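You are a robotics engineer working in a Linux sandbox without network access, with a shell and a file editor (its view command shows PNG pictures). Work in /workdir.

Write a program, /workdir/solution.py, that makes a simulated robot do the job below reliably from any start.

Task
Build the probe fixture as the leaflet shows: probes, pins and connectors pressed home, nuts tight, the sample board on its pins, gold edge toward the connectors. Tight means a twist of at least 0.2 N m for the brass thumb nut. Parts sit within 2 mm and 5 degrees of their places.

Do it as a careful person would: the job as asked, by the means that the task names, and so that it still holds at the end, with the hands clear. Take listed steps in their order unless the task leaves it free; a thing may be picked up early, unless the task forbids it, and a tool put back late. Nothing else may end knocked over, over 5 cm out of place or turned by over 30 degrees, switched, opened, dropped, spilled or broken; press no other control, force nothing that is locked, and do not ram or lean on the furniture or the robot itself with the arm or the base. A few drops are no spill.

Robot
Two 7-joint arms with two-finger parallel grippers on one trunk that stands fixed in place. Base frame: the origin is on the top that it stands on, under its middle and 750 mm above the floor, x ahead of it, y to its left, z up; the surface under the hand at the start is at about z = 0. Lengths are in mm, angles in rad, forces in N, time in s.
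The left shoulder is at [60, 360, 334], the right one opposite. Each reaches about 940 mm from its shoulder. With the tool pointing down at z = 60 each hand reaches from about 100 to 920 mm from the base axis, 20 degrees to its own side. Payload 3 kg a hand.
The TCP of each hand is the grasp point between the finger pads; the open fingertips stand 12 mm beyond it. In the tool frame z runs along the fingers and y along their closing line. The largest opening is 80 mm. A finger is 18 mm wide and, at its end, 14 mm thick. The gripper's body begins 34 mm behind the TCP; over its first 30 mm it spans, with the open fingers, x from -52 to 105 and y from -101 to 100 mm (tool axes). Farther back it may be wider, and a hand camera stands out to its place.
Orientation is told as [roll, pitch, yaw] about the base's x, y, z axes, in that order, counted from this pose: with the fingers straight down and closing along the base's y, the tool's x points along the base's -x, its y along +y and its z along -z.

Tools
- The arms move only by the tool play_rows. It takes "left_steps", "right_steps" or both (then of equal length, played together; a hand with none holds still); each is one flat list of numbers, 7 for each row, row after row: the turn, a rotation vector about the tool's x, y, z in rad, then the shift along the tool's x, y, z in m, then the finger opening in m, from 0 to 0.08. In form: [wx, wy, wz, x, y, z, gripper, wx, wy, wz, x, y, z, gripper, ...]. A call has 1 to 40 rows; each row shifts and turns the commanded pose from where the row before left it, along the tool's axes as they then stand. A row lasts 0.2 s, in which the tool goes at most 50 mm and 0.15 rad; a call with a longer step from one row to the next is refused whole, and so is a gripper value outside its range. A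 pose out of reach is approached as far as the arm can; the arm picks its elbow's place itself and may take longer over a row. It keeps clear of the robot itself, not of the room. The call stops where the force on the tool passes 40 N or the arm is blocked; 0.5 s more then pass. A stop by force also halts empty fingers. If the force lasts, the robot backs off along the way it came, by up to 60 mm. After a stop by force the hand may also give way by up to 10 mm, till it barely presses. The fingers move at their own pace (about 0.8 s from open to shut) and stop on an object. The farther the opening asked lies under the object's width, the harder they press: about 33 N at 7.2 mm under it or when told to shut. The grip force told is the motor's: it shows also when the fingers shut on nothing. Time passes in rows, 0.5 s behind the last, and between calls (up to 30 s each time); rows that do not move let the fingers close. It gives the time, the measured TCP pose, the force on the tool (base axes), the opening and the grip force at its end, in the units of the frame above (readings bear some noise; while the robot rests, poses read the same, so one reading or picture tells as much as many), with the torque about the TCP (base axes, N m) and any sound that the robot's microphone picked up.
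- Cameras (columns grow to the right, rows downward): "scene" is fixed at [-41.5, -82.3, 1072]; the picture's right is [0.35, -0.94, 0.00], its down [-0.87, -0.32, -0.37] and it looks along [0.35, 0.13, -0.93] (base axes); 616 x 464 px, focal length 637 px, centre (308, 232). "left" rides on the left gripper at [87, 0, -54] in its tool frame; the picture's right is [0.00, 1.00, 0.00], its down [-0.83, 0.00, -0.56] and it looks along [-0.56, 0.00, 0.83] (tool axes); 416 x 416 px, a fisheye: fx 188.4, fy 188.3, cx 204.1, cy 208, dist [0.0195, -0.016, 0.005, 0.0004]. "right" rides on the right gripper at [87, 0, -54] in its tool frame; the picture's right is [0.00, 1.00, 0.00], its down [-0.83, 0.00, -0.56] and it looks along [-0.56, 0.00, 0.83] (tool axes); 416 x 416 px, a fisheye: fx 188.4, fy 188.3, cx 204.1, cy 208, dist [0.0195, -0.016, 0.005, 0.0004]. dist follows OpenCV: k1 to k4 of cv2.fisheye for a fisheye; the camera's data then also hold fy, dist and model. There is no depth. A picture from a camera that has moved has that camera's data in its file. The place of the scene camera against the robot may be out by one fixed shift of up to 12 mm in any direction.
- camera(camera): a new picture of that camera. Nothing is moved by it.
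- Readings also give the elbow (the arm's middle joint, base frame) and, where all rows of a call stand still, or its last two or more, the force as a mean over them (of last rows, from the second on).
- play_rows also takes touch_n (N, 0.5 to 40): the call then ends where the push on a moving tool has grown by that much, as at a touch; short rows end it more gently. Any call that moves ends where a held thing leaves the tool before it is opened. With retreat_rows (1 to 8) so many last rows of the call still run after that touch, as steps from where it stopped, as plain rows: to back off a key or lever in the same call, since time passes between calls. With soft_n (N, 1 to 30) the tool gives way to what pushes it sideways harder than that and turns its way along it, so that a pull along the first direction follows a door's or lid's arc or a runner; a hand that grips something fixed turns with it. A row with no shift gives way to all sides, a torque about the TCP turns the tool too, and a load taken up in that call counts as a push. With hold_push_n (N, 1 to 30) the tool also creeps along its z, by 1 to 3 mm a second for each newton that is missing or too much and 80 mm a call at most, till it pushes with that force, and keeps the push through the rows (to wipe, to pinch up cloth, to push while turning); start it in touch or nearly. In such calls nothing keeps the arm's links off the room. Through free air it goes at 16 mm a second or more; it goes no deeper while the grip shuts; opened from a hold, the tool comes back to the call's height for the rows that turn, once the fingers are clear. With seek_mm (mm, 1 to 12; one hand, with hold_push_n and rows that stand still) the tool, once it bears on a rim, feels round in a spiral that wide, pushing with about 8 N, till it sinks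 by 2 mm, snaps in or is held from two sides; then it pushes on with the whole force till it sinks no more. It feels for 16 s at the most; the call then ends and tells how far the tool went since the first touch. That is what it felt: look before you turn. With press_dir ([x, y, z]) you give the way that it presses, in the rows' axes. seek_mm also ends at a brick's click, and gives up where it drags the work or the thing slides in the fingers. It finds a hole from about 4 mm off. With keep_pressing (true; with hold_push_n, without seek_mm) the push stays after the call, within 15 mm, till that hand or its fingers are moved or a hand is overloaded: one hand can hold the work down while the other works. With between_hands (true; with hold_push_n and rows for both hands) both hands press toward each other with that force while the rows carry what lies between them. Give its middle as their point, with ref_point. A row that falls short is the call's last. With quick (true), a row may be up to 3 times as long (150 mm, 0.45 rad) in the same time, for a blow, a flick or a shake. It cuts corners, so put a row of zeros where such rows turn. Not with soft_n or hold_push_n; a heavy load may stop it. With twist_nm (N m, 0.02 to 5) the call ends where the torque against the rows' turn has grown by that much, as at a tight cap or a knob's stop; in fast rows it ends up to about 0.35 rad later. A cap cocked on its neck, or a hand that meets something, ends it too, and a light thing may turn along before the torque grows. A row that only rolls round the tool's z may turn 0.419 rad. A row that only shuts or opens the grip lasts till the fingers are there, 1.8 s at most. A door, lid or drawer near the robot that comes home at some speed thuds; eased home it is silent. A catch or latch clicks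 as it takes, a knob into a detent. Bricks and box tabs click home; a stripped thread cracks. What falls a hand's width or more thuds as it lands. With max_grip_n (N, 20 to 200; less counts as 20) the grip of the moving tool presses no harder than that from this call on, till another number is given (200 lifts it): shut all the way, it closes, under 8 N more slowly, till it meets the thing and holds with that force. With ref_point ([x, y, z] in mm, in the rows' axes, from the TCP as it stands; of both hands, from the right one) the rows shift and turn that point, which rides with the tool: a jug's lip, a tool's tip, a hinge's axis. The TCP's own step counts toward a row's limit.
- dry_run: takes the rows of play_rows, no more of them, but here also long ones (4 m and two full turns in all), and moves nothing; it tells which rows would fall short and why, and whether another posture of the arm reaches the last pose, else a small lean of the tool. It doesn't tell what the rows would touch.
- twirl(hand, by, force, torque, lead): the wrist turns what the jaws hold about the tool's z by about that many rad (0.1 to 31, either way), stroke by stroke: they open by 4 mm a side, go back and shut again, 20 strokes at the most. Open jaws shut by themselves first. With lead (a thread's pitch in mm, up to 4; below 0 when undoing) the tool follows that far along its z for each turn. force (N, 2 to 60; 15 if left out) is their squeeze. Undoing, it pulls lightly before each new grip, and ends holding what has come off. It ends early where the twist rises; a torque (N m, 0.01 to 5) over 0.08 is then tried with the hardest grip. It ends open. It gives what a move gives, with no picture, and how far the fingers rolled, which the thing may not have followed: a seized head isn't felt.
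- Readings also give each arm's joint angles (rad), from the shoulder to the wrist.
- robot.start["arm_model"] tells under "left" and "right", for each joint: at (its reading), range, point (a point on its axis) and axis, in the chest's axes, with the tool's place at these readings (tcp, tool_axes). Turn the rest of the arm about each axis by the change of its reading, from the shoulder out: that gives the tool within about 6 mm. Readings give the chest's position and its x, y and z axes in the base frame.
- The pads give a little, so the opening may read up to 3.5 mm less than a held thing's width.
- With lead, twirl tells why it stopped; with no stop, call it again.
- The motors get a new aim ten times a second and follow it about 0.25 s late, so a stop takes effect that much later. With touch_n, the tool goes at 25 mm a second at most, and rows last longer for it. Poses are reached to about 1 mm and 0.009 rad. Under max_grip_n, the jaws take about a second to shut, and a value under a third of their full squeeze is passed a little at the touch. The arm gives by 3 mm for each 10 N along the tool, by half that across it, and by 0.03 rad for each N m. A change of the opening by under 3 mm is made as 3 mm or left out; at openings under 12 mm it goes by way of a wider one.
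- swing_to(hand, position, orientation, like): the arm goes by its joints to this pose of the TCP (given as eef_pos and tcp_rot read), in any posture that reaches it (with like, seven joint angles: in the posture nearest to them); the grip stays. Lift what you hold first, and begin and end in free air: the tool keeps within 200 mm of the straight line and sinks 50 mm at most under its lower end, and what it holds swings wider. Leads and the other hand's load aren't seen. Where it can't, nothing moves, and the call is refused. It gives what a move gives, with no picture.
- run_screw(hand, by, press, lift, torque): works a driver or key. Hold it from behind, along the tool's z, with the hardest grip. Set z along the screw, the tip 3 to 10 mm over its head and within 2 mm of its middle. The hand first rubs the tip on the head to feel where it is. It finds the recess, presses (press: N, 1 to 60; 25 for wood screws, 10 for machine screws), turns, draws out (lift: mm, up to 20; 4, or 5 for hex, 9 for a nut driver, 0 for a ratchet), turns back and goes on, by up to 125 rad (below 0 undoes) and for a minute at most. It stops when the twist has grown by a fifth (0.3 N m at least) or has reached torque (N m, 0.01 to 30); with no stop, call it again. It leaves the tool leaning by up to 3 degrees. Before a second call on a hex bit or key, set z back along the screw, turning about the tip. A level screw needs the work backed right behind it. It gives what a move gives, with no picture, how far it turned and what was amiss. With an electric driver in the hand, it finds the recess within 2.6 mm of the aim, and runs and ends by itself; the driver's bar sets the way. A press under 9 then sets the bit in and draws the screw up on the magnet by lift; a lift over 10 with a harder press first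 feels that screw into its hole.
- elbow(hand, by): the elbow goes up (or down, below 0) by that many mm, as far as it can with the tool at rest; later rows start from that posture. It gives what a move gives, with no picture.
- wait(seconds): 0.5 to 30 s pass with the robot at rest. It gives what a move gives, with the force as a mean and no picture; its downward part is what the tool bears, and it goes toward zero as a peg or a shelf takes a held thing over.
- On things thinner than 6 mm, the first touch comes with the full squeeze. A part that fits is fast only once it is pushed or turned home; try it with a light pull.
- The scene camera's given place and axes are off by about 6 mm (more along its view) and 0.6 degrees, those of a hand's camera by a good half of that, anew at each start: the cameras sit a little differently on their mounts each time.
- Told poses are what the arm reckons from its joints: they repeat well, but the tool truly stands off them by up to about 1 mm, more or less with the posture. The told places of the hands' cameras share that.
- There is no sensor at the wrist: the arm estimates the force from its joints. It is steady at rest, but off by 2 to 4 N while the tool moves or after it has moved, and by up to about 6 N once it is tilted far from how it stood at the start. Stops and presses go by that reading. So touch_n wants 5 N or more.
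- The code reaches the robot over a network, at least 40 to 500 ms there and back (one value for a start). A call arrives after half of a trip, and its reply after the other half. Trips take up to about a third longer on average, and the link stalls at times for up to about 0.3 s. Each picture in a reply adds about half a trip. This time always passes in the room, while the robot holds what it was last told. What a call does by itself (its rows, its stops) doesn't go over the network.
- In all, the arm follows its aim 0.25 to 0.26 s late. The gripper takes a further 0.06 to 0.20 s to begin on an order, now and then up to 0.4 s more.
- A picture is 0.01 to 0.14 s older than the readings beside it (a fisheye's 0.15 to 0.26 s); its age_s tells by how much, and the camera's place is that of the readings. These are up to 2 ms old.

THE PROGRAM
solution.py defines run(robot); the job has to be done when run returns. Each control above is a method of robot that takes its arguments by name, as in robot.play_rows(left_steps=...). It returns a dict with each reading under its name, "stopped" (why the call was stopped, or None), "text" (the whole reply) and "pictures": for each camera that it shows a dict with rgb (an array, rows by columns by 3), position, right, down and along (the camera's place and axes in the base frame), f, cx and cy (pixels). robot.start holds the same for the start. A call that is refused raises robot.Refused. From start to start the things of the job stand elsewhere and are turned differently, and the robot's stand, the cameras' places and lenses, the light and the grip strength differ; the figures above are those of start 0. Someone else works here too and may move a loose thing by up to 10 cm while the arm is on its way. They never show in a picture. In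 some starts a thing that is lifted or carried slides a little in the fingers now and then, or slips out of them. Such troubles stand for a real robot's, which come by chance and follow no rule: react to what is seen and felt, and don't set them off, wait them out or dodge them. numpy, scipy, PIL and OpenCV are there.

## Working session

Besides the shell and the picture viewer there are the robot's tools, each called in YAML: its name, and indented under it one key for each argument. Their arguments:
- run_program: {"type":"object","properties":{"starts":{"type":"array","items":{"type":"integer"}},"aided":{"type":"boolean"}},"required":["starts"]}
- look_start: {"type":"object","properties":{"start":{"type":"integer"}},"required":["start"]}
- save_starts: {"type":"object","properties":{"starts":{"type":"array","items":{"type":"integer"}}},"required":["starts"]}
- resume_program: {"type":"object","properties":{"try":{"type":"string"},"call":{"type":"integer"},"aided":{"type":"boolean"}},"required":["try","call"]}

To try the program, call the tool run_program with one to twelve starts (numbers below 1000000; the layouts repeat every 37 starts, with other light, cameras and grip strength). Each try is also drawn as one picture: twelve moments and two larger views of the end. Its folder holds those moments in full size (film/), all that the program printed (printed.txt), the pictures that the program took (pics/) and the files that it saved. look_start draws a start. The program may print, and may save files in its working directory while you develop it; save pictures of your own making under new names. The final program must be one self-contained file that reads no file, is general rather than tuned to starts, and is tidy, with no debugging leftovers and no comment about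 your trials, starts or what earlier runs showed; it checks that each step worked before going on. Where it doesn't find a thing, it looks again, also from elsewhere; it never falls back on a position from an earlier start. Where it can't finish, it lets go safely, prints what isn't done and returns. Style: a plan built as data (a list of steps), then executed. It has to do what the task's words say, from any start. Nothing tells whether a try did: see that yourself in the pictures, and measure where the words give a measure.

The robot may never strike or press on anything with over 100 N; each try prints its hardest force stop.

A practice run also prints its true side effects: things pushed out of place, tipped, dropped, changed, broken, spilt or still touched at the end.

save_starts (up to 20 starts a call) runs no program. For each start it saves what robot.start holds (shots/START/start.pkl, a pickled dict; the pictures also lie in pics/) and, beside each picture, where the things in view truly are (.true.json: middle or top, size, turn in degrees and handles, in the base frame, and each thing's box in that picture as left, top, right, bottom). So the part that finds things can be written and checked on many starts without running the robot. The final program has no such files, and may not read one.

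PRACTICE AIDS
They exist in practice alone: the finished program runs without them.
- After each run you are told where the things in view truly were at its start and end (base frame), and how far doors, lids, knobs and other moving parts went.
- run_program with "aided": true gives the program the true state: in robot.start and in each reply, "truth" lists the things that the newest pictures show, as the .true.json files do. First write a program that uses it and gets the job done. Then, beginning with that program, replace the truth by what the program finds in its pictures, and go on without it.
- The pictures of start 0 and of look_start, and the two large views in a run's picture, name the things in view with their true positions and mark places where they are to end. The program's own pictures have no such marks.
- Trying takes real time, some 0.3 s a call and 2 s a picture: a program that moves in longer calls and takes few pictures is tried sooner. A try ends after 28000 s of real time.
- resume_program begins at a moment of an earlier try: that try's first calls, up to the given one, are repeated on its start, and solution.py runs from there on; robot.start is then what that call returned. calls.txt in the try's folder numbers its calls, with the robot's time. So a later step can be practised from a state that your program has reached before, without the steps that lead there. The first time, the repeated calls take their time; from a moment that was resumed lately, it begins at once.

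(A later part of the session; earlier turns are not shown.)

```bash
cd /workdir/w/src; cat 80_bench.py 90_plan.py; cat ../hook.py ../build.py
```

```text
# ---------------------------------------------------------------- keeping track of the table

TABLE = 70, 540, -540, 660
LARGE = "base", "leaflet", "plate", "board", "tray"


class Unfinished(Exception):
    """The job can't be finished."""


class Bench:
    """The arms and what is known of the things before them. A thing with a score of zero is lost."""

    def __init__(self, robot):
        self.arms = [Arm(robot, "right"), Arm(robot, "left")]
        self.things, self.bulky = [], np.zeros((0, 3))

    def known(self, name=None, but=None):
        return [t for t in self.things if t.score > 0 and t is not but and name in (None, t.kind.name)]

    @property
    def base(self):
        return self.known("base")[0]

    def surroundings(self, place, but=None):
        carried = [arm.held for arm in self.arms]
        return Surroundings(place, [thing for thing in self.known(but=but) if thing not in carried], self.bulky)

    def path(self, arm, target, lowest=CARRY):
        """The lowest route to the target that keeps the hand and its load off the leaflet."""
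        points = hand(80, 80).cloud[::12]
        if arm.held:
            points = np.vstack([points, arm.grip.pose.inverse()(arm.held.shape.cloud[::5])])
        for height in (lowest, lowest + 60, lowest + 140):
            route = arm.route(target, height)
            if all(leaflet.gap(pose(points)).min() > 15 for leaflet in self.known("leaflet") for pose in route):
                break
        return [*route, target, target]

    def park(self, arm, lowest=CARRY):
        if not arm.resting:
            arm.play(self.path(arm, arm.rest, lowest))

    def try_travel(self, arm, target, onward=(), alone=True):
        """Takes the arm to the target, if it reaches that and the poses that follow."""
        for other in self.arms:
            if alone and other is not arm:
                self.park(other)
        if abs(arm.joints[2]) > 0.6:
            arm.unwind(CARRY)
        path = self.path(arm, target)
        if not arm.reaches([*path, *onward]):
            arm.shunned.append([target, *onward][-1])
            return False
        arm.play(path)
        return True

    def travel(self, arm, target, onward=(), alone=True):
        if not self.try_travel(arm, target, onward, alone):
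            raise Mishap(f"the {arm.side} arm doesn't reach the place in that posture")

    def look_at(self, point, earlier=()):
        """A list with a close view of a point, from a side that the earlier views leave out, if a hand gets there."""
        near, options = self.surroundings(point + 60 * Z), []
        for yaw, pitch, far in product(np.arange(12) * np.pi / 6, (0, 0.35), (90, 130, 180)):
            R = tool_axes(yaw, pitch)
            pose = Pose(R, point - R @ [58 - 0.53 * far, 0, far])
            cost = far / 30 + pitch + near.cramp(hand(80, 80), pose + -20 * Z) + TOO_HARD * (pose.p[2] < 92)
            cost += sum(5 * np.exp(-length(pose(MOUNT.p) - view.eye.p) / 50) for view in earlier)
            for arm in self.arms:
                effort = length(pose.p - arm.aim.p) / 300 + 0.5 * abs(arm.bearing(pose)[1] - arm.bearing(arm.aim)[1])
                options.append((cost + effort + arm.strain(pose) + 100 * bool(arm.held), arm, pose))
        for _, arm, pose in sorted(options, key=lambda option: option[0])[:8]:
            arm.opening = 0 if arm.held else 80
            if self.try_travel(arm, pose):
                return [arm.look()]
        return []

    def sweep(self, shift=0):
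        """Views of the whole table, taken with the free hands."""
        views = []
        for arm in [arm for arm in self.arms if not arm.held]:
            shots, arm.opening = [], 80
            for i, y in enumerate(np.arange(590, 140, -110) if arm.sign > 0 else np.arange(-510, 160, 110)):
                if self.try_travel(arm, Pose(tool_axes(0, 0.2), (315 + 90 * ((i + shift) % 2), y, CARRY))):
                    shots.append(arm.shoot())
            if arm.white is None:
                arm.mount, arm.white = calibrate([picture for picture, _, _ in shots])
            views += [arm.view(*shot) for shot in shots]
        return views

    def missing(self, kind):
        return kind.count - len(self.known(kind.name))

    def note(self, thing):
        if thing.kind.name == "leaflet":
            thing.shape = LEAFLET_STAND
        self.things.append(straighten(thing))

    def locate(self, kinds, views, area, levels):
        """Notes the missing things of these kinds that the views show: first those that are easy to tell."""
        for kind, tray in product(kinds, self.known("tray")):
            for place in kind.racks:
                thing = Thing(kind.shape, tray.pose @ Pose(p=place), kind, Stance(np.eye(3), 0, 0, place[2]))
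                if self.missing(kind) and not any(overlap(thing, other) for other in self.known()):
                    if settle(thing, nearest(views, thing.middle), self.known(), 1.0).score > 0.33:
                        self.note(thing)
        for easy, kind in product((True, False), kinds):
            stances = kind.stances[:1] if easy else kind.stances
            where = (400, 640, -400, 400) if kind.name == "leaflet" else area
            for thing in find(kind, self.missing(kind), views, where, levels, self.known(), stances, self.bears):
                if self.missing(kind) and certain(thing, views):
                    self.note(thing)
                elif self.missing(kind) and not easy:
                    self.look_closer(thing, views)

    def bears(self, thing):
        """Whether there is something for the thing to rest on."""
        cloud = thing.pose(thing.shape.cloud)
        return (cloud[:, 2].min() < 5 or thing.kind.name in LARGE or any(other.gap(cloud).min() < 4 for other in self.known())
                or any(length(self.bulky - thing.middle) < 30))

    def look_closer(self, thing, views):
        """Notes a doubtful thing as closer views show it, if they do."""
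        found = [thing]
        if thing.kind.name != "leaflet":
            for _ in range(2):
                views += self.look_at(thing.middle, views)
            area, level = around(thing.middle, 25), thing.shape.lowest(thing.pose)
            found = find(thing.kind, 1, views, area, [level], self.known(), thing.kind.stances, self.bears)
        for thing in found[:1]:
            self.note(thing)

    def hunt(self, kind, place):
        """Looks for one more thing of a kind, near a place and then ever farther from it."""
        place, views, missing = np.array([*place[:2], 20]), [], self.missing(kind)
        levels = (12, 45, 80) if kind.name in LARGE else (4, 37, 70)[:2 + any(t.seat for t in self.known("plate"))]
        for reach, ring, count in ((50, 0, 2), (170, 90, 4), (330, 220, 6), (1200, 0, 0)):
            for angle in np.arange(count) * 2 * np.pi / max(1, count):
                spot = place + ring * np.array([np.cos(angle), np.sin(angle), 0])
                views += self.look_at(np.clip(spot, (130, -480, 0), (460, 600, 50)), views)
            views += [] if count else self.sweep(1)
            area = np.clip(around(place, reach), np.repeat(TABLE[::2], 2), np.repeat(TABLE[1::2], 2))
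            self.locate([kind], views, area, levels)
            if self.missing(kind) < missing:
                return
        raise Unfinished(f"the {kind.name} wasn't found")

    def survey(self):
        for arm in self.arms:
            self.park(arm, lowest=340)
        views = self.sweep()
        self.bulky = find_bulky(views, (90, 620, -700, 800))
        self.locate([KINDS[name] for name in LARGE], views, TABLE, [17])
        area = TABLE
        for tray in self.known("tray"):
            area = np.clip(around(tray.middle, 260), (70, 70, -700, -700), (540, 540, 700, 700))
            for x, y in ((-55, 10), (-55, 90), (55, 90), (55, 10)):
                views += self.look_at(tray.pose((x, y, 15)), views)
        self.locate([kind for kind in KINDS.values() if kind.name not in LARGE], views, area, [5])
        for kind in KINDS.values():
            while kind.grips and self.missing(kind):
                self.hunt(kind, self.known("tray")[0].pose((0, 70, 0)) if self.known("tray") else (350, -100))

    def find_lost(self):
        """Looks again for whatever is no longer where it was thought to be."""
        for thing in [thing for thing in self.things if thing.score == 0]:
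            self.hunt(thing.kind, thing.middle)
            self.things.remove(thing)
        if not self.known("base"):
            self.hunt(KINDS["base"], np.array([300, 100, 0]))
        self.move_base(self.base.pose)

    def move_base(self, pose):
        self.base.pose = pose
        for thing in self.things:
            if thing.seat:
                thing.pose = pose @ thing.seat

    def check_base(self, view):
        """Fits the base to a new view."""
        base, others = self.base, self.known(but=self.base)
        level = Pose(turn(base.pose.yaw * Z), base.pose.p * [1, 1, 0])
        self.move_base(fit(base.shape, level, [view], [0, 0, 0.02, 2, 2, 0.4], others))
        if match(base, [view], others) < 0.2:
            base.score = 0
            raise Mishap("the base isn't where it was")


# ---------------------------------------------------------------- the plan

# seat: where the part's foot ends, in the base's frame; entry: how far above that it first meets the fixture;
# push: the force to seat it (N); snaps: whether it must be heard to go home; rest: how high it stays till it is
# turned; pace: the length of a row while it feels its way down.
Step = namedtuple("Step", "name skill part seat entry push snaps rest pace", defaults=(None, None, 0, 0, False, 0, 4))


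def mount(part, x, y, level, **how):
    return Step(f"put the {part} at ({x}, {y})", Job.mount, part, Pose(p=(x, y, level)), **how)


PLAN = [
    Step("find the parts", Job.survey),
    *[mount(f"{colour} probe", x, y, 36, entry=10, push=18, snaps=True, pace=2)
      for colour, places in SOCKETS.items() for x, y in places],
    *[mount("pin", x, y, 36, entry=10, push=26, snaps=True, pace=2) for x, y in BUSHINGS],
    mount("grey connector", -45, -66, 37, entry=10.5, push=26, snaps=True, pace=2),
    mount("green connector", 45, -66, 37, entry=10.5, push=26, snaps=True, pace=2),
    *[mount("spacer", x, y, 35, entry=44, push=8) for x, y in STUDS],
    mount("plate", 0, 20, 64, entry=30, push=10),
    *[step for x, y in STUDS for step in (
        mount("nut", x, y, 69, entry=10, push=6, rest=7.5, pace=1),
        Step(f"tighten the nut at ({x}, {y})", Job.tighten, "nut", Pose(p=(x, y, 69))))],
    mount("board", 0, 20, 83, entry=11, push=6, pace=2),
]


def run(robot):
    job, left = Job(robot), list(PLAN)
    try:
        while left:
            job.do(left[0])
            left.pop(0)
    except (Unfinished, robot.Refused) as reason:
        print(f"Stopped, because {reason}. Not done: {'; '.join(step.name for step in left)}.")
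    job.clear_away()
    if not left:
        print("The fixture is built.")
# ================= development hook (not part of the final program)
import pickle as _pk, time as _tm, sys as _sys, os as _os, traceback as _tb
_LOG=open('log.txt','w'); _ST={'n':0,'truth':None,'clock':0,'shots':0,'cpu':_tm.process_time()}
RESUME=None
def log(*a): print(*a,file=_LOG,flush=True)
def _f(v,k=1): return '('+','.join(f'{x:.{k}f}' for x in v)+')'
def _d(t,po=None):
    po=po or t.pose; sh=t.shape; c=po((sh.cloud.min(0)+sh.cloud.max(0))/2)
    return f"{_f(c)} t{np.degrees(np.arccos(np.clip(po.R[2,2],-1,1))):.1f} y{np.degrees(po.yaw):.1f}"
_NM={'fixture base':'base','white spacer':'spacer','guide plate':'plate','green sample board':'board','locating pin':'pin','brass thumb nut':'nut'}
def _tr(t):
    T=[u for u in _ST['truth'] or [] if t.kind and _NM.get(u['name'],u['name'])==t.kind.name]
    if not T: return ''
    u=min(T,key=lambda u:length(np.array(u['centre'])-t.middle))
    return f" TRUE {_f(u['centre'],0)} t{u['tilt']} y{u['yaw']:.0f}"
class _Proxy:
    def __init__(s,robot): s._r=robot; s.start=robot.start; s.Refused=robot.Refused
    def __getattr__(s,name):
        f=getattr(s._r,name)
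        def call(**kw):
            cpu=_tm.process_time()-_ST['cpu']
            try: r=f(**kw)
            except s.Refused as e: log('  REFUSED',name,e); raise
            _ST['cpu']=_tm.process_time(); _ST['n']+=1; _ST['clock']=r.get('clock',_ST['clock'])
            head=f"  #{_ST['n']} {_ST['clock']:.0f}s"+(f" cpu{cpu:.0f}" if cpu>1.5 else '')
            if name=='camera': _ST['truth']=r.get('truth'); log(head,'camera',kw['camera'],'shot',_ST['shots'])
            elif name=='dry_run':
                if 'fall short' in r['text']: log(head,'dry',r['text'][:300].replace('\n',' '))
            else:
                side='left' if 'left_steps' in kw or kw.get('hand')=='left' else 'right'; g=lambda k:r[side+'_'+k]
                opts={k:v for k,v in kw.items() if not k.endswith('_steps') and k!='press_dir'}
                extra=[l for l in r['text'].split('\n') if 'heard' in l or 'reach' in l or 'since' in l]
                log(head,side[0],name if name!='play_rows' else f"{len(kw[side+'_steps'])//7}r",opts or '',_f(g('eef_pos')),_f(g('tcp_rot'),2),'F',_f(g('wrist_force'),0),f"Mz{g('moment')[2]:.2f} o{g('opening')} g{g('grip_force'):.0f} q7 {g('joint angles')[6]:.2f} q3 {g('joint angles')[2]:.2f}",('STOP '+r['stopped'][:60]) if r['stopped'] else '',*[e[:200] for e in extra])
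            return r
        return call
def _wrap(cls,name,before=None,after=None):
    old=getattr(cls,name)
    def new(self,*a,**k):
        if before: before(self,*a,**k)
        r=old(self,*a,**k)
        if after: after(self,r,*a,**k)
        return r
    setattr(cls,name,new)
def _shot(arm,r):
    _os.makedirs('shots',exist_ok=True); job=_ST['job']
    _pk.dump(dict(side=arm.side,pic=r[0],pose=(r[1].R,r[1].p),gap=r[2],truth=_ST['truth'],n=_ST['n'],state=_state(job,False)),open(f"shots/{_ST['shots']}.pkl",'wb')); _ST['shots']+=1
_wrap(Arm,'shoot',after=_shot)
_P=lambda p:None if p is None else (p.R,p.p)
_U=lambda p:None if p is None else Pose(*p)
def _state(job,bulky=True):
    return dict(things=[(t.kind.name,_P(t.pose),t.stance and tuple(t.stance),t.score,_P(t.seat)) for t in job.things],bulky=job.bulky if bulky else None,
      arms=[dict(aim=_P(a.aim),pose=_P(a.pose),gap=a.gap,opening=a.opening,mount=_P(a.mount),white=a.white,held=job.things.index(a.held) if a.held else None,grip=a.grip and (_P(a.grip.pose),*a.grip[1:]),shunned=[_P(p) for p in a.shunned],shoulder=a.shoulder) for a in job.arms],n=_ST['n'])
def _restore(job,S):
    job.things=[Thing(LEAFLET_STAND if n=='leaflet' else KINDS[n].shape,_U(p),KINDS[n],st and Stance(*st),sc,_U(se)) for n,p,st,sc,se in S['things']]
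    if S['bulky'] is not None: job.bulky=S['bulky']
    for a,d in zip(job.arms,S['arms']):
        a.aim,a.pose,a.gap,a.opening,a.mount,a.white=_U(d['aim']),_U(d['pose']),d['gap'],d['opening'],_U(d['mount']),d['white']
        a.joints=[0]*7; a.held=None if d['held'] is None else job.things[d['held']]; a.grip=d['grip'] and Grip(_U(d['grip'][0]),*d['grip'][1:]); a.shunned=[_U(p) for p in d['shunned']]
def _do(job,step):
    _ST['job']=job; k=_ALL.index(step); _os.makedirs('states',exist_ok=True); _pk.dump(_state(job),open(f'states/{k}.pkl','wb'))
    log(f"== STEP {k} {step.name} after call {_ST['n']} at {_ST['clock']:.0f}s")
_ALL=list(PLAN)
_wrap(Job,'do',before=_do)
def _hd(h):
    tool=h.pose@h.grip.pose; tilt,yaw,tw=h.arm.bearing(tool)
    return f"{h.arm.side[0]} c{h.cost:.1f} g{h.grip.cost or 0:.1f}{'SNATCH' if h.grip.cost is None else ''} w{h.grip.width} t{np.degrees(length(tilt)):.0f} z{tool.p[2]:.0f} play{h.play}"
_wrap(Job,'choose',after=lambda job,w,*a:log(f"WAY {w.cost:.1f} {w.thing.kind.name} {_d(w.thing)} | {_hd(w.pick)} | {_hd(w.place) if w.place else 'RELAY'} {'HANDOVER' if w.tool else ''}"))
_wrap(Job,'note',after=lambda job,r,t:log(f"NOTE {t.kind.name} {t.score:.2f} {_d(t)}{_tr(t)}"))
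_wrap(Job,'check_hold',after=lambda job,r,arm,view:log(f"HOLD {_d(arm.held)}{_tr(arm.held)} tcp in part {_f(arm.grip.pose.p)} lean {_f(np.degrees(tilt_of(-arm.grip.pose.R[:,2]))[:2])} best {_ST.get('best',0):.2f}") or _ST.update(best=0))
for _n in ('hunt','set_down','hand_over','look_closer','tighten'): _wrap(Job,_n,before=lambda job,*a,_n=_n,**k:log('DO',_n))
_match=match
def match(thing,views,others=()):
    s=_match(thing,views,others); fr=_sys._getframe(1); who=fr.f_code.co_name
    if who in('<genexpr>','<listcomp>'): who=fr.f_back.f_code.co_name
    if who=='check_hold': _ST['best']=max(_ST.get('best',0),s)
    elif who!='settle': log(f"   {who}: {thing.kind.name if thing.kind else ''} {s:.2f} {_d(thing)}{_tr(thing)}")
    return s
_mi=Mishap.__init__
def _mishap(self,*a): log('MISHAP',*a); _mi(self,*a)
Mishap.__init__=_mishap
_run=run
def run(robot):
    global PLAN
    robot=_Proxy(robot)
    if RESUME:
        S=_pk.load(open(f'/workdir/runs/{RESUME[0]}/states/{RESUME[1]}.pkl','rb')); PLAN=_ALL[RESUME[1]:RESUME[2]]; _ST['n']=S['n']
        robot.start={**_pk.load(open('/workdir/shots/0/start.pkl','rb')),**robot.start}
        _wrap(Job,'__init__',after=lambda job,r,*a:_restore(job,S))
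    try: _run(robot)
    except Exception: log(_tb.format_exc()); raise
    log(f"END at {_ST['clock']:.0f}s, {_ST['n']} calls, {_ST['shots']} shots, cpu {_tm.process_time():.0f}")
"""build.py [final]: src/*.py -> /workdir/w/sol.py (library) ; and /workdir/solution.py with 'dev' or 'final'"""
import glob,sys
text=''.join(open(f).read() for f in sorted(glob.glob('/workdir/w/src/*.py'))).rstrip()+'\n'
open('/workdir/w/sol.py','w').write(text)
if len(sys.argv)>1:
    if sys.argv[1]=='dev': text+='\n\n'+open('/workdir/w/hook.py').read()
    if len(sys.argv)>2: text+='\n\n'+open(sys.argv[2]).read()
    open('/workdir/solution.py','w').write(text)
```

```bash
cd /workdir/w/src; cat 85_job.py
```

```text
# ---------------------------------------------------------------- the skills

THREAD_PITCH = 1.5
PECKS = 0, 0.9, -0.9, 1.8, -1.8


class Job(Bench):
    """What the robot does with the parts. Each skill checks its result and raises Mishap if it is amiss."""

    def creep(self, arm, target, step=10):
        """Goes on to the target till something is touched twice. Tells how far it stays short, and what was heard."""
        heard = ""
        for _ in range(2):
            touched, text = arm.go(target, step=step, touch_n=6)
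            heard += text
            if not touched or length(arm.pose.p - target.p) < 2:
                break
        return length(arm.pose.p - target.p) * touched, heard

    def grasp(self, arm, thing, grip, play, giver=None):
        """Checks the thing's place from close by, goes in and shuts the fingers on it."""
        tool = thing.pose @ grip.pose
        back = -55 * tool.R[:, 2]
        arm.opening = grip.width + play
        self.travel(arm, tool + back, [tool], alone=not giver)
        view, others = arm.look(), self.known(but=thing)
        if giver:
            others = [Thing(hand(round(giver.gap), round(giver.gap)), giver.pose)]
        doubt = [0.01, 0.01, 0.01, 1.5, 1.5, 1.5] if giver else [0.01, 0.01, 0.1, 3, 3, 0.5]
        thing.pose = fit(thing.shape, thing.pose, [view], doubt, others)
        if not giver and match(thing, [view], others) < 0.45 * min(thing.score, 0.5):
            thing.score = 0
            raise Mishap(f"the {thing.kind.name} isn't where it was")
        target = thing.pose @ grip.pose
        arm.go(target + back * 0.6)
        short, _ = self.creep(arm, target)
        if short < 4:
            arm.shut()
        if short >= 4 or not (2 if grip.cost is None else grip.width - 3.5) < arm.gap < grip.width + 2.5:
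            arm.shunned.append(tool)
            arm.open(grip.width + play)
            arm.go(arm.aim + back, step=15)
            thing.score *= bool(giver)
            raise Mishap(f"the fingers didn't get hold of the {thing.kind.name}")
        off = target.inverse()(arm.pose.p) * [1, 0, 1]
        arm.held, arm.grip = thing, grip._replace(pose=grip.pose @ Pose(p=off), width=min(grip.width, round(arm.gap) + 2))

    def check_hold(self, arm, view):
        """Fits the held part to a new view, since it may have slid or turned between the pads."""
        thing, tool, tried = arm.held, arm.pose, []
        views, fingers = [view.bare], [Thing(hand(arm.grip.width + 1, arm.grip.width + 1), tool)]
        for slide, swing in product((0, 3, 6, 9, -3, -6), [0] if thing.kind.round else (0, 0.12, -0.12, 0.25, -0.25)):
            moved = bool(slide or swing)
            doubt = [0, 0, 0, 0.2, 0.3] if thing.kind.round else [2e-4 * thing.shape.radius, 0.03, 0.01, 1, 0.4]
            pose = thing.pose.turned(swing * tool.R[:, 1], tool.p) + -slide * Z
            for _ in range(1 + (thing.kind.name in LARGE)):
                pose = fit(thing.shape, pose, views, [*doubt, 0.3 + moved], fingers, tool.R, tool.p)
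            tried.append((match(replace(thing, pose=pose), views, fingers) - 0.05 * moved, pose))
        score, pose = max(tried, key=lambda trial: trial[0])
        if score > 0.15:
            thing.pose, arm.grip = pose, arm.grip._replace(pose=pose.inverse() @ tool)

    def release(self, arm):
        arm.open(max(arm.gap + 7, 18))
        arm.go(arm.aim + 50 * Z, step=20)

    def hand_over(self, way):
        giver, taker, thing = way.pick.arm, way.place.arm, way.thing
        self.travel(giver, way.tool)
        self.check_hold(giver, giver.look())
        thing.pose = thing.pose @ way.twin
        giver.grip = giver.grip._replace(pose=way.twin.inverse() @ giver.grip.pose)
        self.grasp(taker, thing, way.place.grip, 10, giver)
        giver.open(giver.gap + 7)
        giver.go(giver.aim + -70 * giver.aim.R[:, 2], step=15)
        return taker

    def set_down(self, arm):
        """Lays the held part on a free spot of the table."""
        thing, grip, options = arm.held, arm.grip, []
        taken = np.vstack([self.bulky, *[other.pose(other.shape.cloud[::4]) for other in self.known(but=thing)]])
        spots = np.array(list(product(spread(130, 440, 25), spread(-420, 520, 25))))
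        room = np.array([length(taken[:, :2] - spot).min() for spot in spots]) - thing.shape.radius
        merit = np.minimum(room, 70) - 0.04 * length(spots - arm.pose.p[:2]) - 0.1 * np.abs(spots[:, 1])
        level = thing.pose.turned(-tilt_of(-arm.pose.R[:, 2]), thing.middle)
        level = min((level, thing.pose), key=lambda pose: thing.shape.middle @ pose.R[2] + pose.p[2] - thing.shape.lowest(pose))
        for i in best_apart(merit - merit.min(), spots, 60, 6):
            poses = [Pose(spin.R @ level.R, [*spots[i], 0] - spin.R @ level.R @ thing.shape.middle) for spin in spins(12)]
            poses = [pose + -min(pose(thing.shape.cloud)[:, 2].min(), hand(20, 20).lowest(pose @ grip.pose) - 1) * Z for pose in poses]
            for hold in holds([arm], grip, poses, self.surroundings(poses[0].p, thing), (7,)):
                options.append((hold.cost - 0.2 * merit[i], hold.pose @ grip.pose))
        for _, tool in sorted(options, key=lambda option: option[0]):
            if self.try_travel(arm, tool + 50 * Z, [tool]):
                self.creep(arm, tool + -2 * Z, step=3)
                self.release(arm)
                thing.score = 0
                return
        raise Unfinished(f"there is no free spot for the {thing.kind.name}")

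    def choose(self, things, seat):
        """The cheapest way to bring one of the things to the seat. Easy ways are sought first."""
        at_seat = self.surroundings(seat.p + 20 * Z)
        for bound in (3, 6, 11, 20, 2 * TOO_HARD):
            way = Way(bound, None, None)
            for thing in things:
                other = best_way(self.arms, thing, seat, self.surroundings(thing.middle, thing), at_seat, way.cost)
                way = other if other.thing else way
            if way.thing:
                return way
        raise Unfinished(f"the fingers find no room around the {things[0].kind.name}")

    def fetch(self, step):
        """Takes a part of the step's kind in a grip that suits its seat. Tells which arm has it, if one has."""
        seat = self.base.pose @ step.seat
        if all(thing.seat for thing in self.known(step.part)):
            self.hunt(KINDS[step.part], (self.known("tray") + [self.base])[0].middle)
        loose = [thing for thing in self.known(step.part) if not thing.seat]
        in_the_way = [thing for thing in loose if (abs(self.base.pose.inverse()(thing.middle)) < BASE.halves[0] * [1, 1, 9]).all()]
        way = self.choose(in_the_way or loose, seat)
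        arm, way.thing.pose = way.pick.arm, way.pick.pose
        self.grasp(arm, way.thing, way.pick.grip, way.pick.play)
        arm.go(arm.aim + 30 * Z, step=10)
        if not way.place:
            self.set_down(arm)
            raise Mishap(f"the {step.part} was laid where it can be gripped better")
        return self.hand_over(way) if way.tool else arm

    def lower(self, arm, step, home, seek):
        """Feels the held part down till the tool is at home. Tells whether it went there."""
        def touch(shift):
            top = home + shift + (step.entry + 3) * Z
            arm.play([arm.aim + max(0, top.p[2] - arm.aim.p[2]) * Z, top, top], step=8)
            heard = arm.go(home + shift + (step.rest - 0.5) * Z, step=step.pace, touch_n=6)[1]
            return arm.pose.p[2] - home.p[2], heard

        slack, heights = np.clip((step.entry - step.rest) / 3, 1.8, 5), {}
        across = unit(np.cross(home.R[:, 1], Z))
        for peck in PECKS if step.snaps else [0]:
            heights[peck], heard = touch(peck * across)
            if not step.snaps or heights[peck] < max(step.entry + 0.8, *heights.values()) - 1.1:
                break
        else:
            _, heard = touch(min(heights, key=lambda peck: heights[peck] + 0.3 * abs(peck)) * across)
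        if step.snaps:
            heard += arm.press(step.push)
            return "snap" in heard or "snap" in arm.press(step.push, seek_mm=seek)
        if step.rest or heights[0] > slack / 2:
            arm.press(step.push, seek_mm=seek)
        off = arm.pose.p - home.p - step.rest * Z
        return off[2] < slack and length(off[:2]) < 4

    def insert(self, arm, step):
        """Brings the held part over its seat and puts it on. Tells whether it went home."""
        thing, seat = arm.held, self.base.pose @ step.seat
        twins = [seat @ twin for twin in thing.kind.twins]
        options = holds([arm], arm.grip, twins, self.surroundings(seat.p + 20 * Z), (7,))
        if not options:
            return False
        seat = self.base.pose.inverse() @ options[0].pose

        def over(height):
            return self.base.pose @ (seat + height * Z) @ arm.grip.pose

        def hidden(tool):
            """The share of the base that the part hides from the camera."""
            inward = arm.grip.pose @ tool.inverse()
            return np.isfinite(thing.shape.entries(arm.grip.pose(MOUNT.p), (inward @ self.base.pose)(BASE.core))).any(1).mean()

        def align():
            view = arm.look()
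            self.check_hold(arm, view)
            if hidden(arm.pose) < 0.6:
                self.check_base(view)

        high = CARRY - over(0).p[2]
        lookouts = [(over(high) + aside * self.base.pose.R[:, 1], abs(aside) / 50) for aside in (0, 90, -90, 130, -130)]
        lookout, _ = min(lookouts, key=lambda option: option[1] + arm.strain(option[0]) + 10 * hidden(option[0]))
        self.travel(arm, lookout, [over(high), over(0)])
        align()
        if length(over(high).p - arm.aim.p) > 15:
            arm.go(over(high))
        for seek in (3, 4, 6):
            arm.go(over(step.entry + 9), step=30)
            align()
            if self.lower(arm, step, over(0), seek):
                thing.seat = seat + step.rest * Z
                return True
            arm.go(arm.aim + (over(step.entry + 5).p - arm.aim.p)[2] * Z, step=8)
        return False

    def check_seat(self, arm, thing):
        """Checks in a picture, and if that leaves a doubt in two more, that the part sits where it should."""
        views = [arm.look()]
        for _ in range(3):
            self.check_base(views[-1])
            seen = [replace(thing, pose=fit(thing.shape, thing.pose + rise * Z, views, [0.01, 0.01, 0.02, 0.5, 0.5, 2],
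                                            self.known(but=thing))) for rise in (0, 3.5, 7)]
            score, off = max((match(one, views, self.known(but=thing)), length(one.middle - thing.middle)) for one in seen)
            if score > 0.2 and off < 2:
                return
            views += self.look_at(thing.middle, views)
        thing.score, thing.seat = 0, None
        raise Mishap(f"the {thing.kind.name} doesn't sit on its seat")

    def mount(self, step):
        arm = next((arm for arm in self.arms if arm.held), None) or self.fetch(step)
        thing = arm.held
        if not self.insert(arm, step):
            self.set_down(arm)
            raise Mishap(f"the {step.part} didn't go home")
        if step.rest:
            self.stroke(arm, self.free_turn(arm, thing, arm.aim))
        self.release(arm)
        self.check_seat(arm, thing)

    def free_turn(self, arm, nut, tool, most=3.2):
        """How far the tool can turn the nut from this pose on."""
        near, shape = self.surroundings(nut.middle, nut), hand(25, 35)
        for angle in np.arange(0, most + 0.1, 0.2):
            pose = tool.turned(-angle * Z, nut.pose.p)
            if arm.strain(pose) + near.cramp(shape, pose) > 4:
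                return max(0, angle - 0.2)
        return most

    def stroke(self, arm, angle, lead=THREAD_PITCH, **options):
        """Turns the tool clockwise about the nut, sinking with the thread. Tells whether the twist stopped it."""
        start, axis = arm.aim, (arm.aim @ arm.grip.pose.inverse()).p
        upright = start.R[2, 2] < -0.999
        count = int(abs(angle) / (0.4 if upright else 0.14)) + 1
        poses = [start.turned(-a * Z, axis) + -a * lead / (2 * np.pi) * Z for a in np.linspace(0, angle, count + 1)]
        return arm.play([*poses, poses[-1]], **{"swing": 0.41 if upright else 0.145, **options})[0]

    def tighten(self, step):
        """Runs the nut down its stud, stroke by stroke, till the twist shows that it is tight."""
        nut = min(self.known("nut"), key=lambda nut: length(nut.pose.p - self.base.pose(step.seat.p)))
        grip, options = nut.kind.grips[0], []
        for arm, spin in product(self.arms, nut.kind.twins):
            tool = Pose(spin.R, nut.pose.p) @ grip.pose
            angle = self.free_turn(arm, nut, tool)
            twist = arm.bearing(tool)[2] - angle / 2
            options.append((abs(twist) / 3 - angle + length(arm.aim.p - tool.p) / 1000, arm, tool.R, angle))
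        _, arm, R, angle = min(options, key=lambda option: option[0])
        if angle < 0.6:
            raise Unfinished("the hand has no room to turn the nut")

        def start():
            return Pose(R, nut.pose(grip.pose.p))

        arm.opening = 35
        self.travel(arm, start() + 30 * Z, [start()])
        self.check_base(arm.look())
        if self.creep(arm, start())[0] > 3:
            self.release(arm)
            raise Mishap("the fingers didn't get down to the nut")
        arm.grip, tight, turned = grip, False, 0
        while not tight and turned < 70:
            arm.shut()
            if abs(arm.gap - grip.width) > 2.5:
                break
            stopped = self.stroke(arm, angle, THREAD_PITCH * (nut.seat.p[2] > step.seat.p[2]), twist_nm=0.3)
            done = arm.bearing(start())[1] - arm.bearing(arm.pose)[1]
            turned += max(done, 0.5)
            nut.seat = Pose(p=np.maximum(step.seat.p, nut.seat.p - done * THREAD_PITCH / (2 * np.pi) * Z))
            self.move_base(self.base.pose)
            self.turn_back(arm, start())
            if stopped or turned > 42:
                arm.shut()
                tight = self.stroke(arm, 0.6, 0, swing=0.1, twist_nm=0.23)
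                self.stroke(arm, 0.3 * tight, 0)
                if not tight:
                    self.turn_back(arm, start())
        arm.open(35)
        arm.go(arm.aim + 45 * Z, step=20)
        if not tight:
            raise Mishap("the nut doesn't get tight")
        nut.seat = step.seat
        self.check_seat(arm, nut)

    def turn_back(self, arm, start):
        arm.opening = 35
        angle = arm.bearing(start)[1] - arm.bearing(arm.aim)[1]
        turns = np.linspace(angle, 0, int(abs(angle) / 0.39) + 2)[1:]
        arm.play([arm.aim, *[start.turned(-a * Z, start.p) for a in turns], start], swing=0.41)

    def do(self, step):
        for _ in range(12):
            try:
                if self.things:
                    self.find_lost()
                return step.skill(self, step) if step.part else step.skill(self)
            except Mishap as mishap:
                print(f"{step.name}: {mishap}.")
        raise Unfinished("it failed again and again")

    def clear_away(self):
        """Lays down whatever is still held and takes both hands away."""
        for arm in self.arms:
            try:
                if arm.held:
                    self.set_down(arm)
                self.park(arm)
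            except (Mishap, Unfinished) as trouble:
                print(f"While clearing away: {trouble}.")
```

```bash
cd /workdir/w; echo "RESUME=('019_start0',15,None)" > extra.py; python3 build.py dev extra.py; grep "STEP 15" ../runs/019_start0/log.txt; sed -n '355,366p' ../runs/019_start0/calls.txt | cut -c1-200
```

```text
== STEP 15 put the plate at (0, 20) after call 361 at 675s
355 666.3 s play_rows
356 666.6 s camera
357 668.4 s play_rows
358 671.9 s play_rows
359 673.1 s play_rows
360 674.8 s play_rows
361 675.1 s camera
362 675.8 s dry_run
363 680.1 s play_rows
364 680.4 s camera
365 681.9 s play_rows
366 684.2 s play_rows
```

resume_program:
  try: "019_start0"
  call: 361
  aided: true

```text
start 0: the program ran to its end; ended at 780 s after 53 calls; force stops 0; side effects: none; picture: runs/020_start0/film.png
truly, at the start (base frame, mm): fixture base middle [316.0, 130.0, 40.0], turned -172.0 degrees; white spacer middle [412.0, -135.0, 22.0], turned 73.0 degrees; white spacer middle [377.0, -108.0, 22.0], turned -92.0 degrees; white spacer middle [375.0, -158.0, 22.0], turned -92.0 degrees; white spacer middle [398.0, -227.0, 22.0], turned -39.0 degrees; guide plate middle [403.0, 441.0, 25.0], turned -176.0 degrees; green sample board middle [332.0, 311.0, 28.0], turned 6.0 degrees; red probe middle [237.0, -153.0, 32.0], turned -92.0 degrees; blue probe middle [240.0, -53.0, 32.0], turned -92.0 degrees; red probe middle [283.0, -155.0, 32.0], turned -92.0 degrees; blue probe middle [239.0, -103.0, 32.0], turned -92.0 degrees; blue probe middle [285.0, -105.0, 32.0], turned -92.0 degrees; red probe middle [286.0, -55.0, 32.0], turned -92.0 degrees; locating pin middle [235.0, -203.0, 38.0], turned -92.0 degrees; locating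 pin middle [281.0, -205.0, 38.0], turned -92.0 degrees; grey connector middle [423.0, -89.0, 25.0], turned -92.0 degrees
truly, at the end (base frame, mm): fixture base middle [316.0, 130.0, 40.0], turned -172.0 degrees; white spacer middle [409.0, 85.0, 49.0], turned -4.0 degrees; guide plate middle [318.0, 111.0, 73.0], turned -172.0 degrees; green sample board middle [332.0, 311.0, 28.0], turned 6.0 degrees; red probe middle [288.0, 123.0, 59.0], turned -113.0 degrees; blue probe middle [316.0, 127.0, 59.0], turned -7.0 degrees; red probe middle [293.0, 90.0, 59.0], turned -53.0 degrees; blue probe middle [321.0, 94.0, 59.0], turned -155.0 degrees; blue probe middle [349.0, 98.0, 59.0], turned -8.0 degrees; red probe middle [344.0, 131.0, 59.0], turned -22.0 degrees; locating pin middle [374.0, 118.0, 65.0], turned -130.0 degrees; locating pin middle [263.0, 103.0, 65.0], turned -115.0 degrees; grey connector middle [351.0, 202.0, 52.0], turned 8.0 degrees; green connector middle [262.0, 189.0, 51.0], turned 9.0 degrees; brass thumb nut middle [332.0, -56.0, 15.0], turned -92.0 degrees; brass thumb nut middle [330.0, -106.0, 15.0], turned -92.0 degrees
Stopped, because row 2 steps farther than a row can; nothing moved. Not done: tighten the nut at (-86, -18); put the nut at (86, 58); tighten the nut at (86, 58); put the nut at (86, -18); tighten the nut at (86, -18); put the nut at (-86, 58); tighten the nut at (-86, 58); put the board at (0, 20).
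```

```bash
cd /workdir; cat runs/020_start0/log.txt | cut -c1-230
```

```text
== STEP 15 put the plate at (0, 20) after call 361 at 0s
WAY 1.2 plate (403.2,440.4,26.1) t8.4 y4.6 | l c0.4 g0.0 w10 t8 z36 play13 | l c0.8 g0.0 w10 t0 z83 play7 
  #363 680s l 17r  (416.4,396.0,90.4) (0.01,0.15,0.08) F (-1,3,-0) Mz0.16 o24.1 g0 q7 0.02 q3 0.24 
  #364 680s camera left shot 0
   grasp: plate 0.75 (403.0,440.3,26.2) t8.5 y-175.3 TRUE (403,441,25) t9 y-176
  #365 682s l 2r  (413.0,395.7,68.5) (0.01,0.15,0.08) F (0,0,-0) Mz0.15 o24.1 g0 q7 0.06 q3 0.22 
  #366 684s l 5r {'touch_n': 6} (408.2,395.2,36.5) (0.01,0.15,0.08) F (0,0,-0) Mz0.04 o24.1 g0 q7 0.12 q3 0.17 
  #367 686s l 1r  (408.2,395.3,36.6) (0.01,0.15,0.08) F (0,0,-0) Mz0.05 o9.9 g34 q7 0.12 q3 0.17 
  #368 687s l 5r  (408.0,394.9,66.7) (0.00,0.15,0.08) F (-0,2,-2) Mz-0.11 o9.9 g33 q7 0.05 q3 0.22 
  #370 691s l 13r  (306.4,193.5,160.4) (0.00,0.00,0.14) F (0,1,-3) Mz0.05 o9.9 g34 q7 0.39 q3 0.64 
  #371 691s camera left shot 1
HOLD (300.5,238.0,150.2) t0.3 y-171.9 TRUE (301,238,149) t0 y-172 tcp in part (0.5,44.9,19.2) lean (-0.2,0.2) best 0.68
   check_base: base 0.52 (315.7,129.4,39.5) t0.0 y-171.7 TRUE (316,130,40) t0 y-172
  #372 694s l 4r  (324.3,65.2,159.7) (0.00,0.00,0.14) F (-0,-0,-4) Mz0.06 o9.9 g33 q7 0.77 q3 0.92 
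  #373 696s l 3r  (324.0,65.3,122.4) (0.01,-0.01,0.14) F (-2,-0,-2) Mz-0.12 o9.9 g33 q7 0.98 q3 0.98 
  #374 696s camera left shot 2
HOLD (318.2,109.8,112.3) t0.1 y-171.9 TRUE (319,111,111) t0 y-172 tcp in part (0.6,44.9,19.1) lean (-0.3,0.2) best 0.67
  #375 698s l 3r  (324.0,65.3,116.6) (0.01,-0.00,0.14) F (-0,-0,-1) Mz0.01 o9.9 g32 q7 1.04 q3 0.97 
  #376 701s l 10r {'touch_n': 6} (324.5,65.6,84.7) (0.01,-0.00,0.14) F (-0,0,-3) Mz0.05 o9.9 g33 q7 1.31 q3 0.78 STOP stopped in row 10 (left hand): the force on the tool changed
  #377 702s l 1r  (324.5,65.5,84.7) (0.01,-0.00,0.14) F (-0,0,-0) Mz0.03 o17.7 g0 q7 1.31 q3 0.78 
  #378 704s l 4r  (324.6,65.4,134.4) (0.01,-0.00,0.14) F (-2,0,-0) Mz-0.04 o17.7 g0 q7 0.89 q3 1.01 
  #379 704s camera left shot 3
   check_base: base 0.46 (315.0,128.9,39.7) t0.0 y-171.9 TRUE (316,130,40) t0 y-172
   check_seat: plate 0.71 (318.3,109.7,74.4) t0.3 y-171.9 TRUE (319,110,73) t0 y-172
   check_seat: plate 0.70 (318.2,109.6,74.5) t0.2 y-171.9 TRUE (319,110,73) t0 y-172
   check_seat: plate 0.60 (318.2,109.6,75.6) t0.4 y-172.0 TRUE (319,110,73) t0 y-172
== STEP 16 put the nut at (-86, -18) after call 379 at 704s
WAY 1.0 nut (328.8,-156.5,15.6) t0.0 y-0.5 | l c0.2 g0.0 w25 t0 z23 play13 | l c0.8 g0.0 w25 t0 z85 play7 
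  #380 707s l 1r  (324.8,65.5,159.6) (0.01,-0.00,0.14) F (-1,-0,-1) Mz-0.05 o37.7 g0 q7 0.77 q3 0.96 
  #381 709s l swing_to {'hand': 'left', 'position': [324.5, 65.6, 160.0], 'orientation': [0.0050000000000000044, -0.0030000000000001137, 0.138], 'like': [0.8391827639026199, -0.195, 0.0, 2.726, 0.295, 0.55, 0.9771902639238705]} (3
  #383 715s l 21r  (328.1,-156.9,78.3) (0.00,0.00,-1.84) F (-0,0,0) Mz0.08 o37.7 g0 q7 -0.54 q3 0.33 
  #384 715s camera left shot 4
   grasp: nut 0.75 (328.2,-156.3,15.5) t0.1 y-105.5
  #385 716s l 2r  (327.8,-156.5,56.2) (0.00,0.00,-1.84) F (-1,1,-0) Mz0.06 o37.7 g0 q7 -0.52 q3 0.30 
  #386 719s l 5r {'touch_n': 6} (327.8,-156.3,23.2) (0.00,0.00,-1.84) F (-2,0,-1) Mz-0.02 o37.7 g0 q7 -0.50 q3 0.27 
  #387 720s l 1r  (327.8,-156.3,23.4) (0.00,0.00,-1.84) F (-1,0,-1) Mz-0.04 o25.2 g33 q7 -0.50 q3 0.27 
  #388 722s l 4r  (328.1,-156.0,53.4) (0.00,0.00,-1.84) F (-0,1,-2) Mz-0.07 o25.2 g33 q7 -0.52 q3 0.30 
  #390 726s l 15r  (397.6,158.9,160.4) (-0.01,0.00,-1.43) F (-1,-0,-2) Mz0.03 o25.2 g33 q7 -0.93 q3 0.21 
  #391 726s camera left shot 5
HOLD (397.4,159.0,152.6) t0.3 y-82.0 tcp in part (0.1,0.1,15.5) lean (0.0,0.0) best 0.54
   check_base: base 0.40 (316.1,130.1,39.4) t0.0 y-171.8 TRUE (316,130,40) t0 y-172
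  #392 728s l 3r  (398.0,159.4,103.4) (0.00,0.00,-1.43) F (-1,-0,-1) Mz0.11 o25.2 g32 q7 -0.87 q3 0.20 
  #393 728s camera left shot 6
HOLD (397.9,159.5,95.6) t0.1 y-82.0 tcp in part (0.1,0.1,15.5) lean (0.0,0.0) best 0.51
   check_base: base 0.34 (316.3,129.6,39.5) t0.0 y-171.7 TRUE (316,130,40) t0 y-172
  #394 730s l 3r  (399.2,159.8,97.6) (0.00,0.00,-1.43) F (-0,1,-2) Mz0.14 o25.2 g34 q7 -0.86 q3 0.20 
  #395 732s l 7r {'touch_n': 6} (398.6,159.7,92.7) (0.00,0.00,-1.43) F (-0,1,-1) Mz0.03 o25.2 g33 q7 -0.85 q3 0.19 STOP stopped in row 6 (left hand): the force on the tool changed 
  #396 736s l 8r {'hold_push_n': 6, 'seek_mm': 3} (398.5,159.7,92.6) (0.00,-0.00,-1.42) F (0,1,-0) Mz0.03 o25.2 g33 q7 -0.84 q3 0.20 STOP stopped in row 8 (left hand): it sank and bears again, or is the left tool went since the fi
  #397 738s l 8r  (398.8,159.4,92.2) (0.00,-0.01,2.67) F (-1,0,-1) Mz0.08 o25.2 g33 q7 -2.99 q3 0.45 
  #398 740s l 1r  (398.9,159.4,92.2) (0.00,-0.01,2.66) F (-1,0,-1) Mz0.08 o32.0 g0 q7 -2.99 q3 0.45 
  #399 741s l 4r  (398.1,159.6,142.5) (0.00,-0.00,2.66) F (-0,1,-0) Mz0.03 o32.0 g0 q7 -3.16 q3 0.49 
  #400 741s camera left shot 7
   check_base: base 0.37 (316.5,129.5,39.6) t0.0 y-171.8 TRUE (316,130,40) t0 y-172
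   check_seat: nut 0.67 (399.1,159.4,85.1) t0.1 y-81.8
   check_seat: nut 0.66 (399.3,159.3,85.5) t0.1 y-81.7
   check_seat: nut 0.12 (398.9,159.2,91.6) t0.0 y-81.8
== STEP 17 tighten the nut at (-86, -18) after call 400 at 741s
  #402 750s l 33r  (398.4,159.8,122.5) (0.00,-0.00,0.26) F (0,1,0) Mz0.06 o35.0 g0 q7 0.77 q3 1.06 
  #403 750s camera left shot 8
   check_base: base 0.35 (315.8,129.2,39.5) t0.0 y-171.9 TRUE (316,130,40) t0 y-172
  #404 753s l 5r {'touch_n': 6} (397.9,158.6,92.0) (0.00,-0.00,0.26) F (0,0,1) Mz0.13 o35.0 g0 q7 1.11 q3 0.92 
  #405 754s l 1r  (397.7,159.1,92.1) (0.00,-0.00,0.26) F (-0,2,0) Mz0.15 o24.5 g34 q7 1.11 q3 0.92 
  #406 757s l 11r {'twist_nm': 0.3} (400.0,159.8,91.5) (-0.00,0.01,-2.94) F (4,2,-1) Mz0.01 o24.5 g34 q7 -1.62 q3 1.31 
  #407 761s l 11r  (397.0,158.6,91.2) (0.00,0.00,0.27) F (-1,0,1) Mz0.01 o34.7 g0 q7 1.11 q3 0.91 
  #408 762s l 1r  (396.9,159.0,91.1) (0.00,0.00,0.26) F (-1,2,1) Mz0.01 o24.8 g34 q7 1.11 q3 0.91 
  #409 765s l 11r {'twist_nm': 0.3} (400.7,160.1,90.7) (-0.00,0.01,-2.94) F (8,2,0) Mz0.04 o24.5 g33 q7 -1.61 q3 1.30 
  #410 769s l 11r  (395.4,158.1,90.7) (0.00,0.00,0.27) F (0,-1,0) Mz-0.04 o34.7 g0 q7 1.12 q3 0.93 
  #411 770s l 1r  (395.4,158.4,90.6) (0.00,0.00,0.26) F (0,1,0) Mz0.00 o24.8 g33 q7 1.12 q3 0.93 
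  #412 773s l 11r {'twist_nm': 0.3} (401.4,160.1,90.2) (-0.00,0.01,-2.93) F (14,6,0) Mz-0.07 o24.5 g33 q7 -1.60 q3 1.30 
  REFUSED play_rows row 2 steps farther than a row can; nothing moved
  #413 780s l 27r  (252.6,737.6,340.0) (-0.00,-0.00,0.00) F (1,2,-1) Mz-0.10 o34.7 g0 q7 -0.27 q3 2.05 
END at 780s, 413 calls, 9 shots, cpu 9
```

View /workdir/runs/020_start0/film.png

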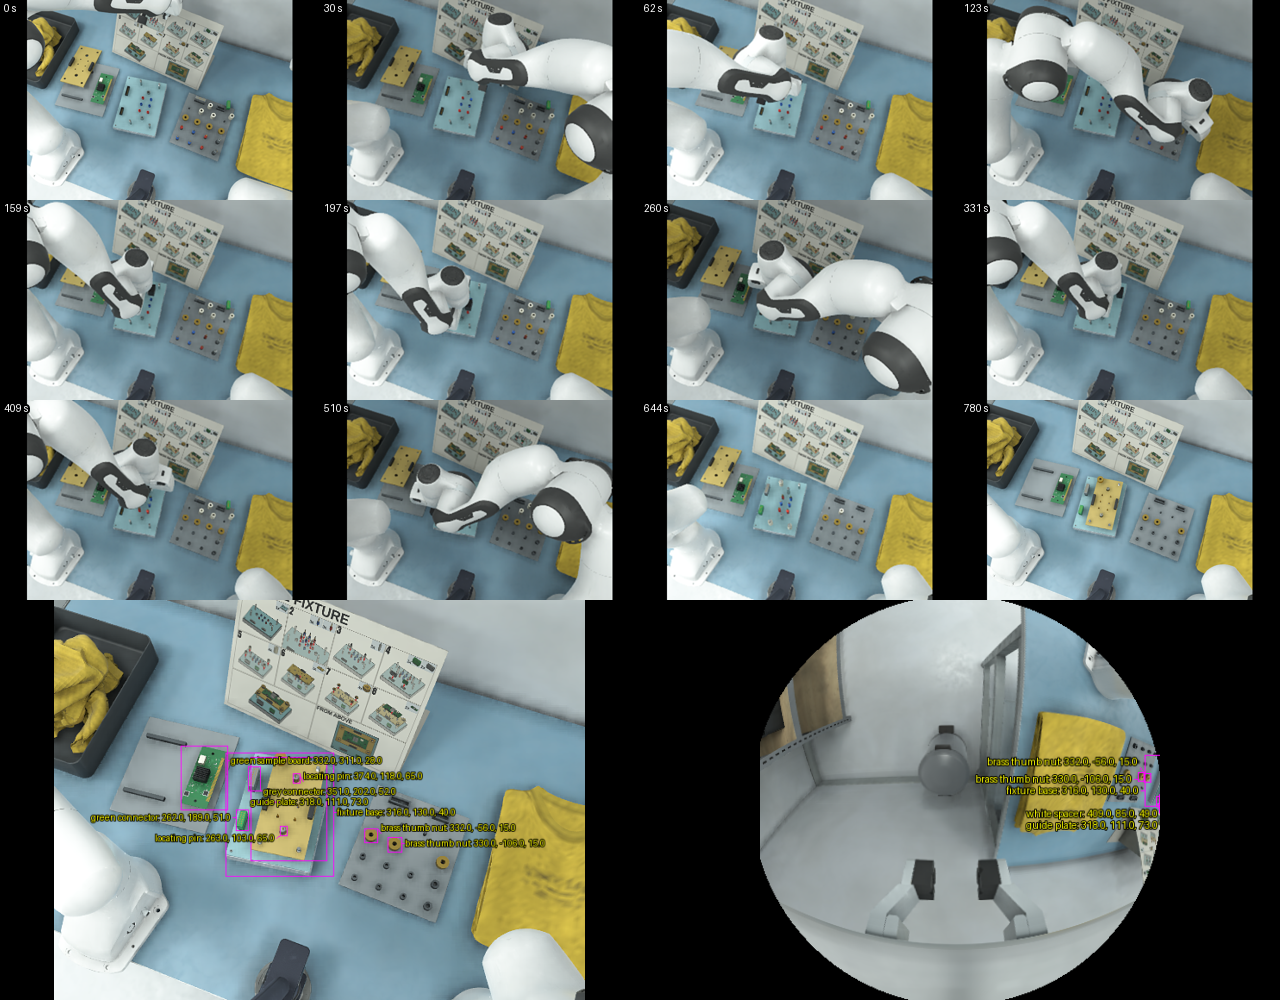

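```bash
cd /workdir/w; cat > extra.py <<'E'
def run(robot):
    for name,row in [('shift1',[0,0,.4,.001,0,0]),('shift2',[0,0,-.4,-.002,0,0]),('shift4',[0,0,.4,.004,0,0]),('shift6',[0,0,-.4,-.006,0,0]),('shift10',[0,0,.4,.01,0,0]),('z2',[0,0,-.4,0,0,-.002]),('z5',[0,0,.4,0,0,-.005]),('z20',[0,0,-.4,0,0,-.02]),
       ('tilt.005',[.005,0,.4,0,0,0]),('tilt.01',[-.01,0,-.4,0,0,0]),('tilt.02',[.02,0,.4,0,0,0]),('tilt.04',[-.04,0,-.4,0,0,0]),('tilt.1',[.1,0,.4,0,0,0])]:
        try:
            robot.play_rows(left_steps=row+[0.05]); print(name,'ok',end='; ')
        except robot.Refused as e: print(name,'NO',end='; ')
    for a in (0.8,1.2):
        try:
            r=robot.play_rows(left_steps=[0,0,a,0,0,0,0.05,0,0,-a,0,0,0,0.05],quick=True); print('quick',a,'ok',end='; ')
        except robot.Refused as e: print('quick',a,'NO',end='; ')
E
python3 build.py dev extra.py
```

```text
(no output)
```

resume_program:
  try: "019_start0"
  call: 361
  aided: true

```text
start 0: the program ran to its end; ended at 685 s after 15 calls; force stops 0; side effects: none; picture: runs/021_start0/film.png
truly, at the start (base frame, mm): fixture base middle [316.0, 130.0, 40.0], turned -172.0 degrees; white spacer middle [412.0, -135.0, 22.0], turned 73.0 degrees; white spacer middle [377.0, -108.0, 22.0], turned -92.0 degrees; white spacer middle [375.0, -158.0, 22.0], turned -92.0 degrees; white spacer middle [398.0, -227.0, 22.0], turned -39.0 degrees; guide plate middle [403.0, 441.0, 25.0], turned -176.0 degrees; green sample board middle [332.0, 311.0, 28.0], turned 6.0 degrees; red probe middle [237.0, -153.0, 32.0], turned -92.0 degrees; blue probe middle [240.0, -53.0, 32.0], turned -92.0 degrees; red probe middle [283.0, -155.0, 32.0], turned -92.0 degrees; blue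 probe middle [239.0, -103.0, 32.0], turned -92.0 degrees; blue probe middle [285.0, -105.0, 32.0], turned -92.0 degrees; red probe middle [286.0, -55.0, 32.0], turned -92.0 degrees; locating pin middle [235.0, -203.0, 38.0], turned -92.0 degrees; locating pin middle [281.0, -205.0, 38.0], turned -92.0 degrees; grey connector middle [423.0, -89.0, 25.0], turned -92.0 degrees
truly, at the end (base frame, mm): fixture base middle [316.0, 130.0, 40.0], turned -172.0 degrees; white spacer middle [228.0, 136.0, 49.0], turned 83.0 degrees; white spacer middle [409.0, 85.0, 49.0], turned -4.0 degrees; white spacer middle [239.0, 60.0, 49.0], turned -54.0 degrees; white spacer middle [399.0, 160.0, 49.0], turned -55.0 degrees; guide plate middle [403.0, 441.0, 25.0], turned -176.0 degrees; green sample board middle [332.0, 311.0, 28.0], turned 6.0 degrees; red probe middle [289.0, 123.0, 59.0], turned -113.0 degrees; blue probe middle [316.0, 127.0, 59.0], turned -7.0 degrees; red probe middle [293.0, 89.0, 59.0], turned -53.0 degrees; blue probe middle [321.0, 93.0, 59.0], turned -156.0 degrees; blue probe middle [349.0, 97.0, 59.0], turned -8.0 degrees; red probe middle [344.0, 131.0, 59.0], turned -22.0 degrees; locating pin middle [374.0, 118.0, 65.0], turned -130.0 degrees; locating pin middle [263.0, 102.0, 65.0], turned -115.0 degrees; grey connector middle [352.0, 201.0, 52.0], turned 8.0 degrees
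shift1 ok; shift2 NO; shift4 NO; shift6 NO; shift10 NO; z2 NO; z5 NO; z20 NO; tilt.005 ok; tilt.01 ok; tilt.02 ok; tilt.04 ok; tilt.1 ok; quick 0.8 NO; quick 1.2 NO;
```

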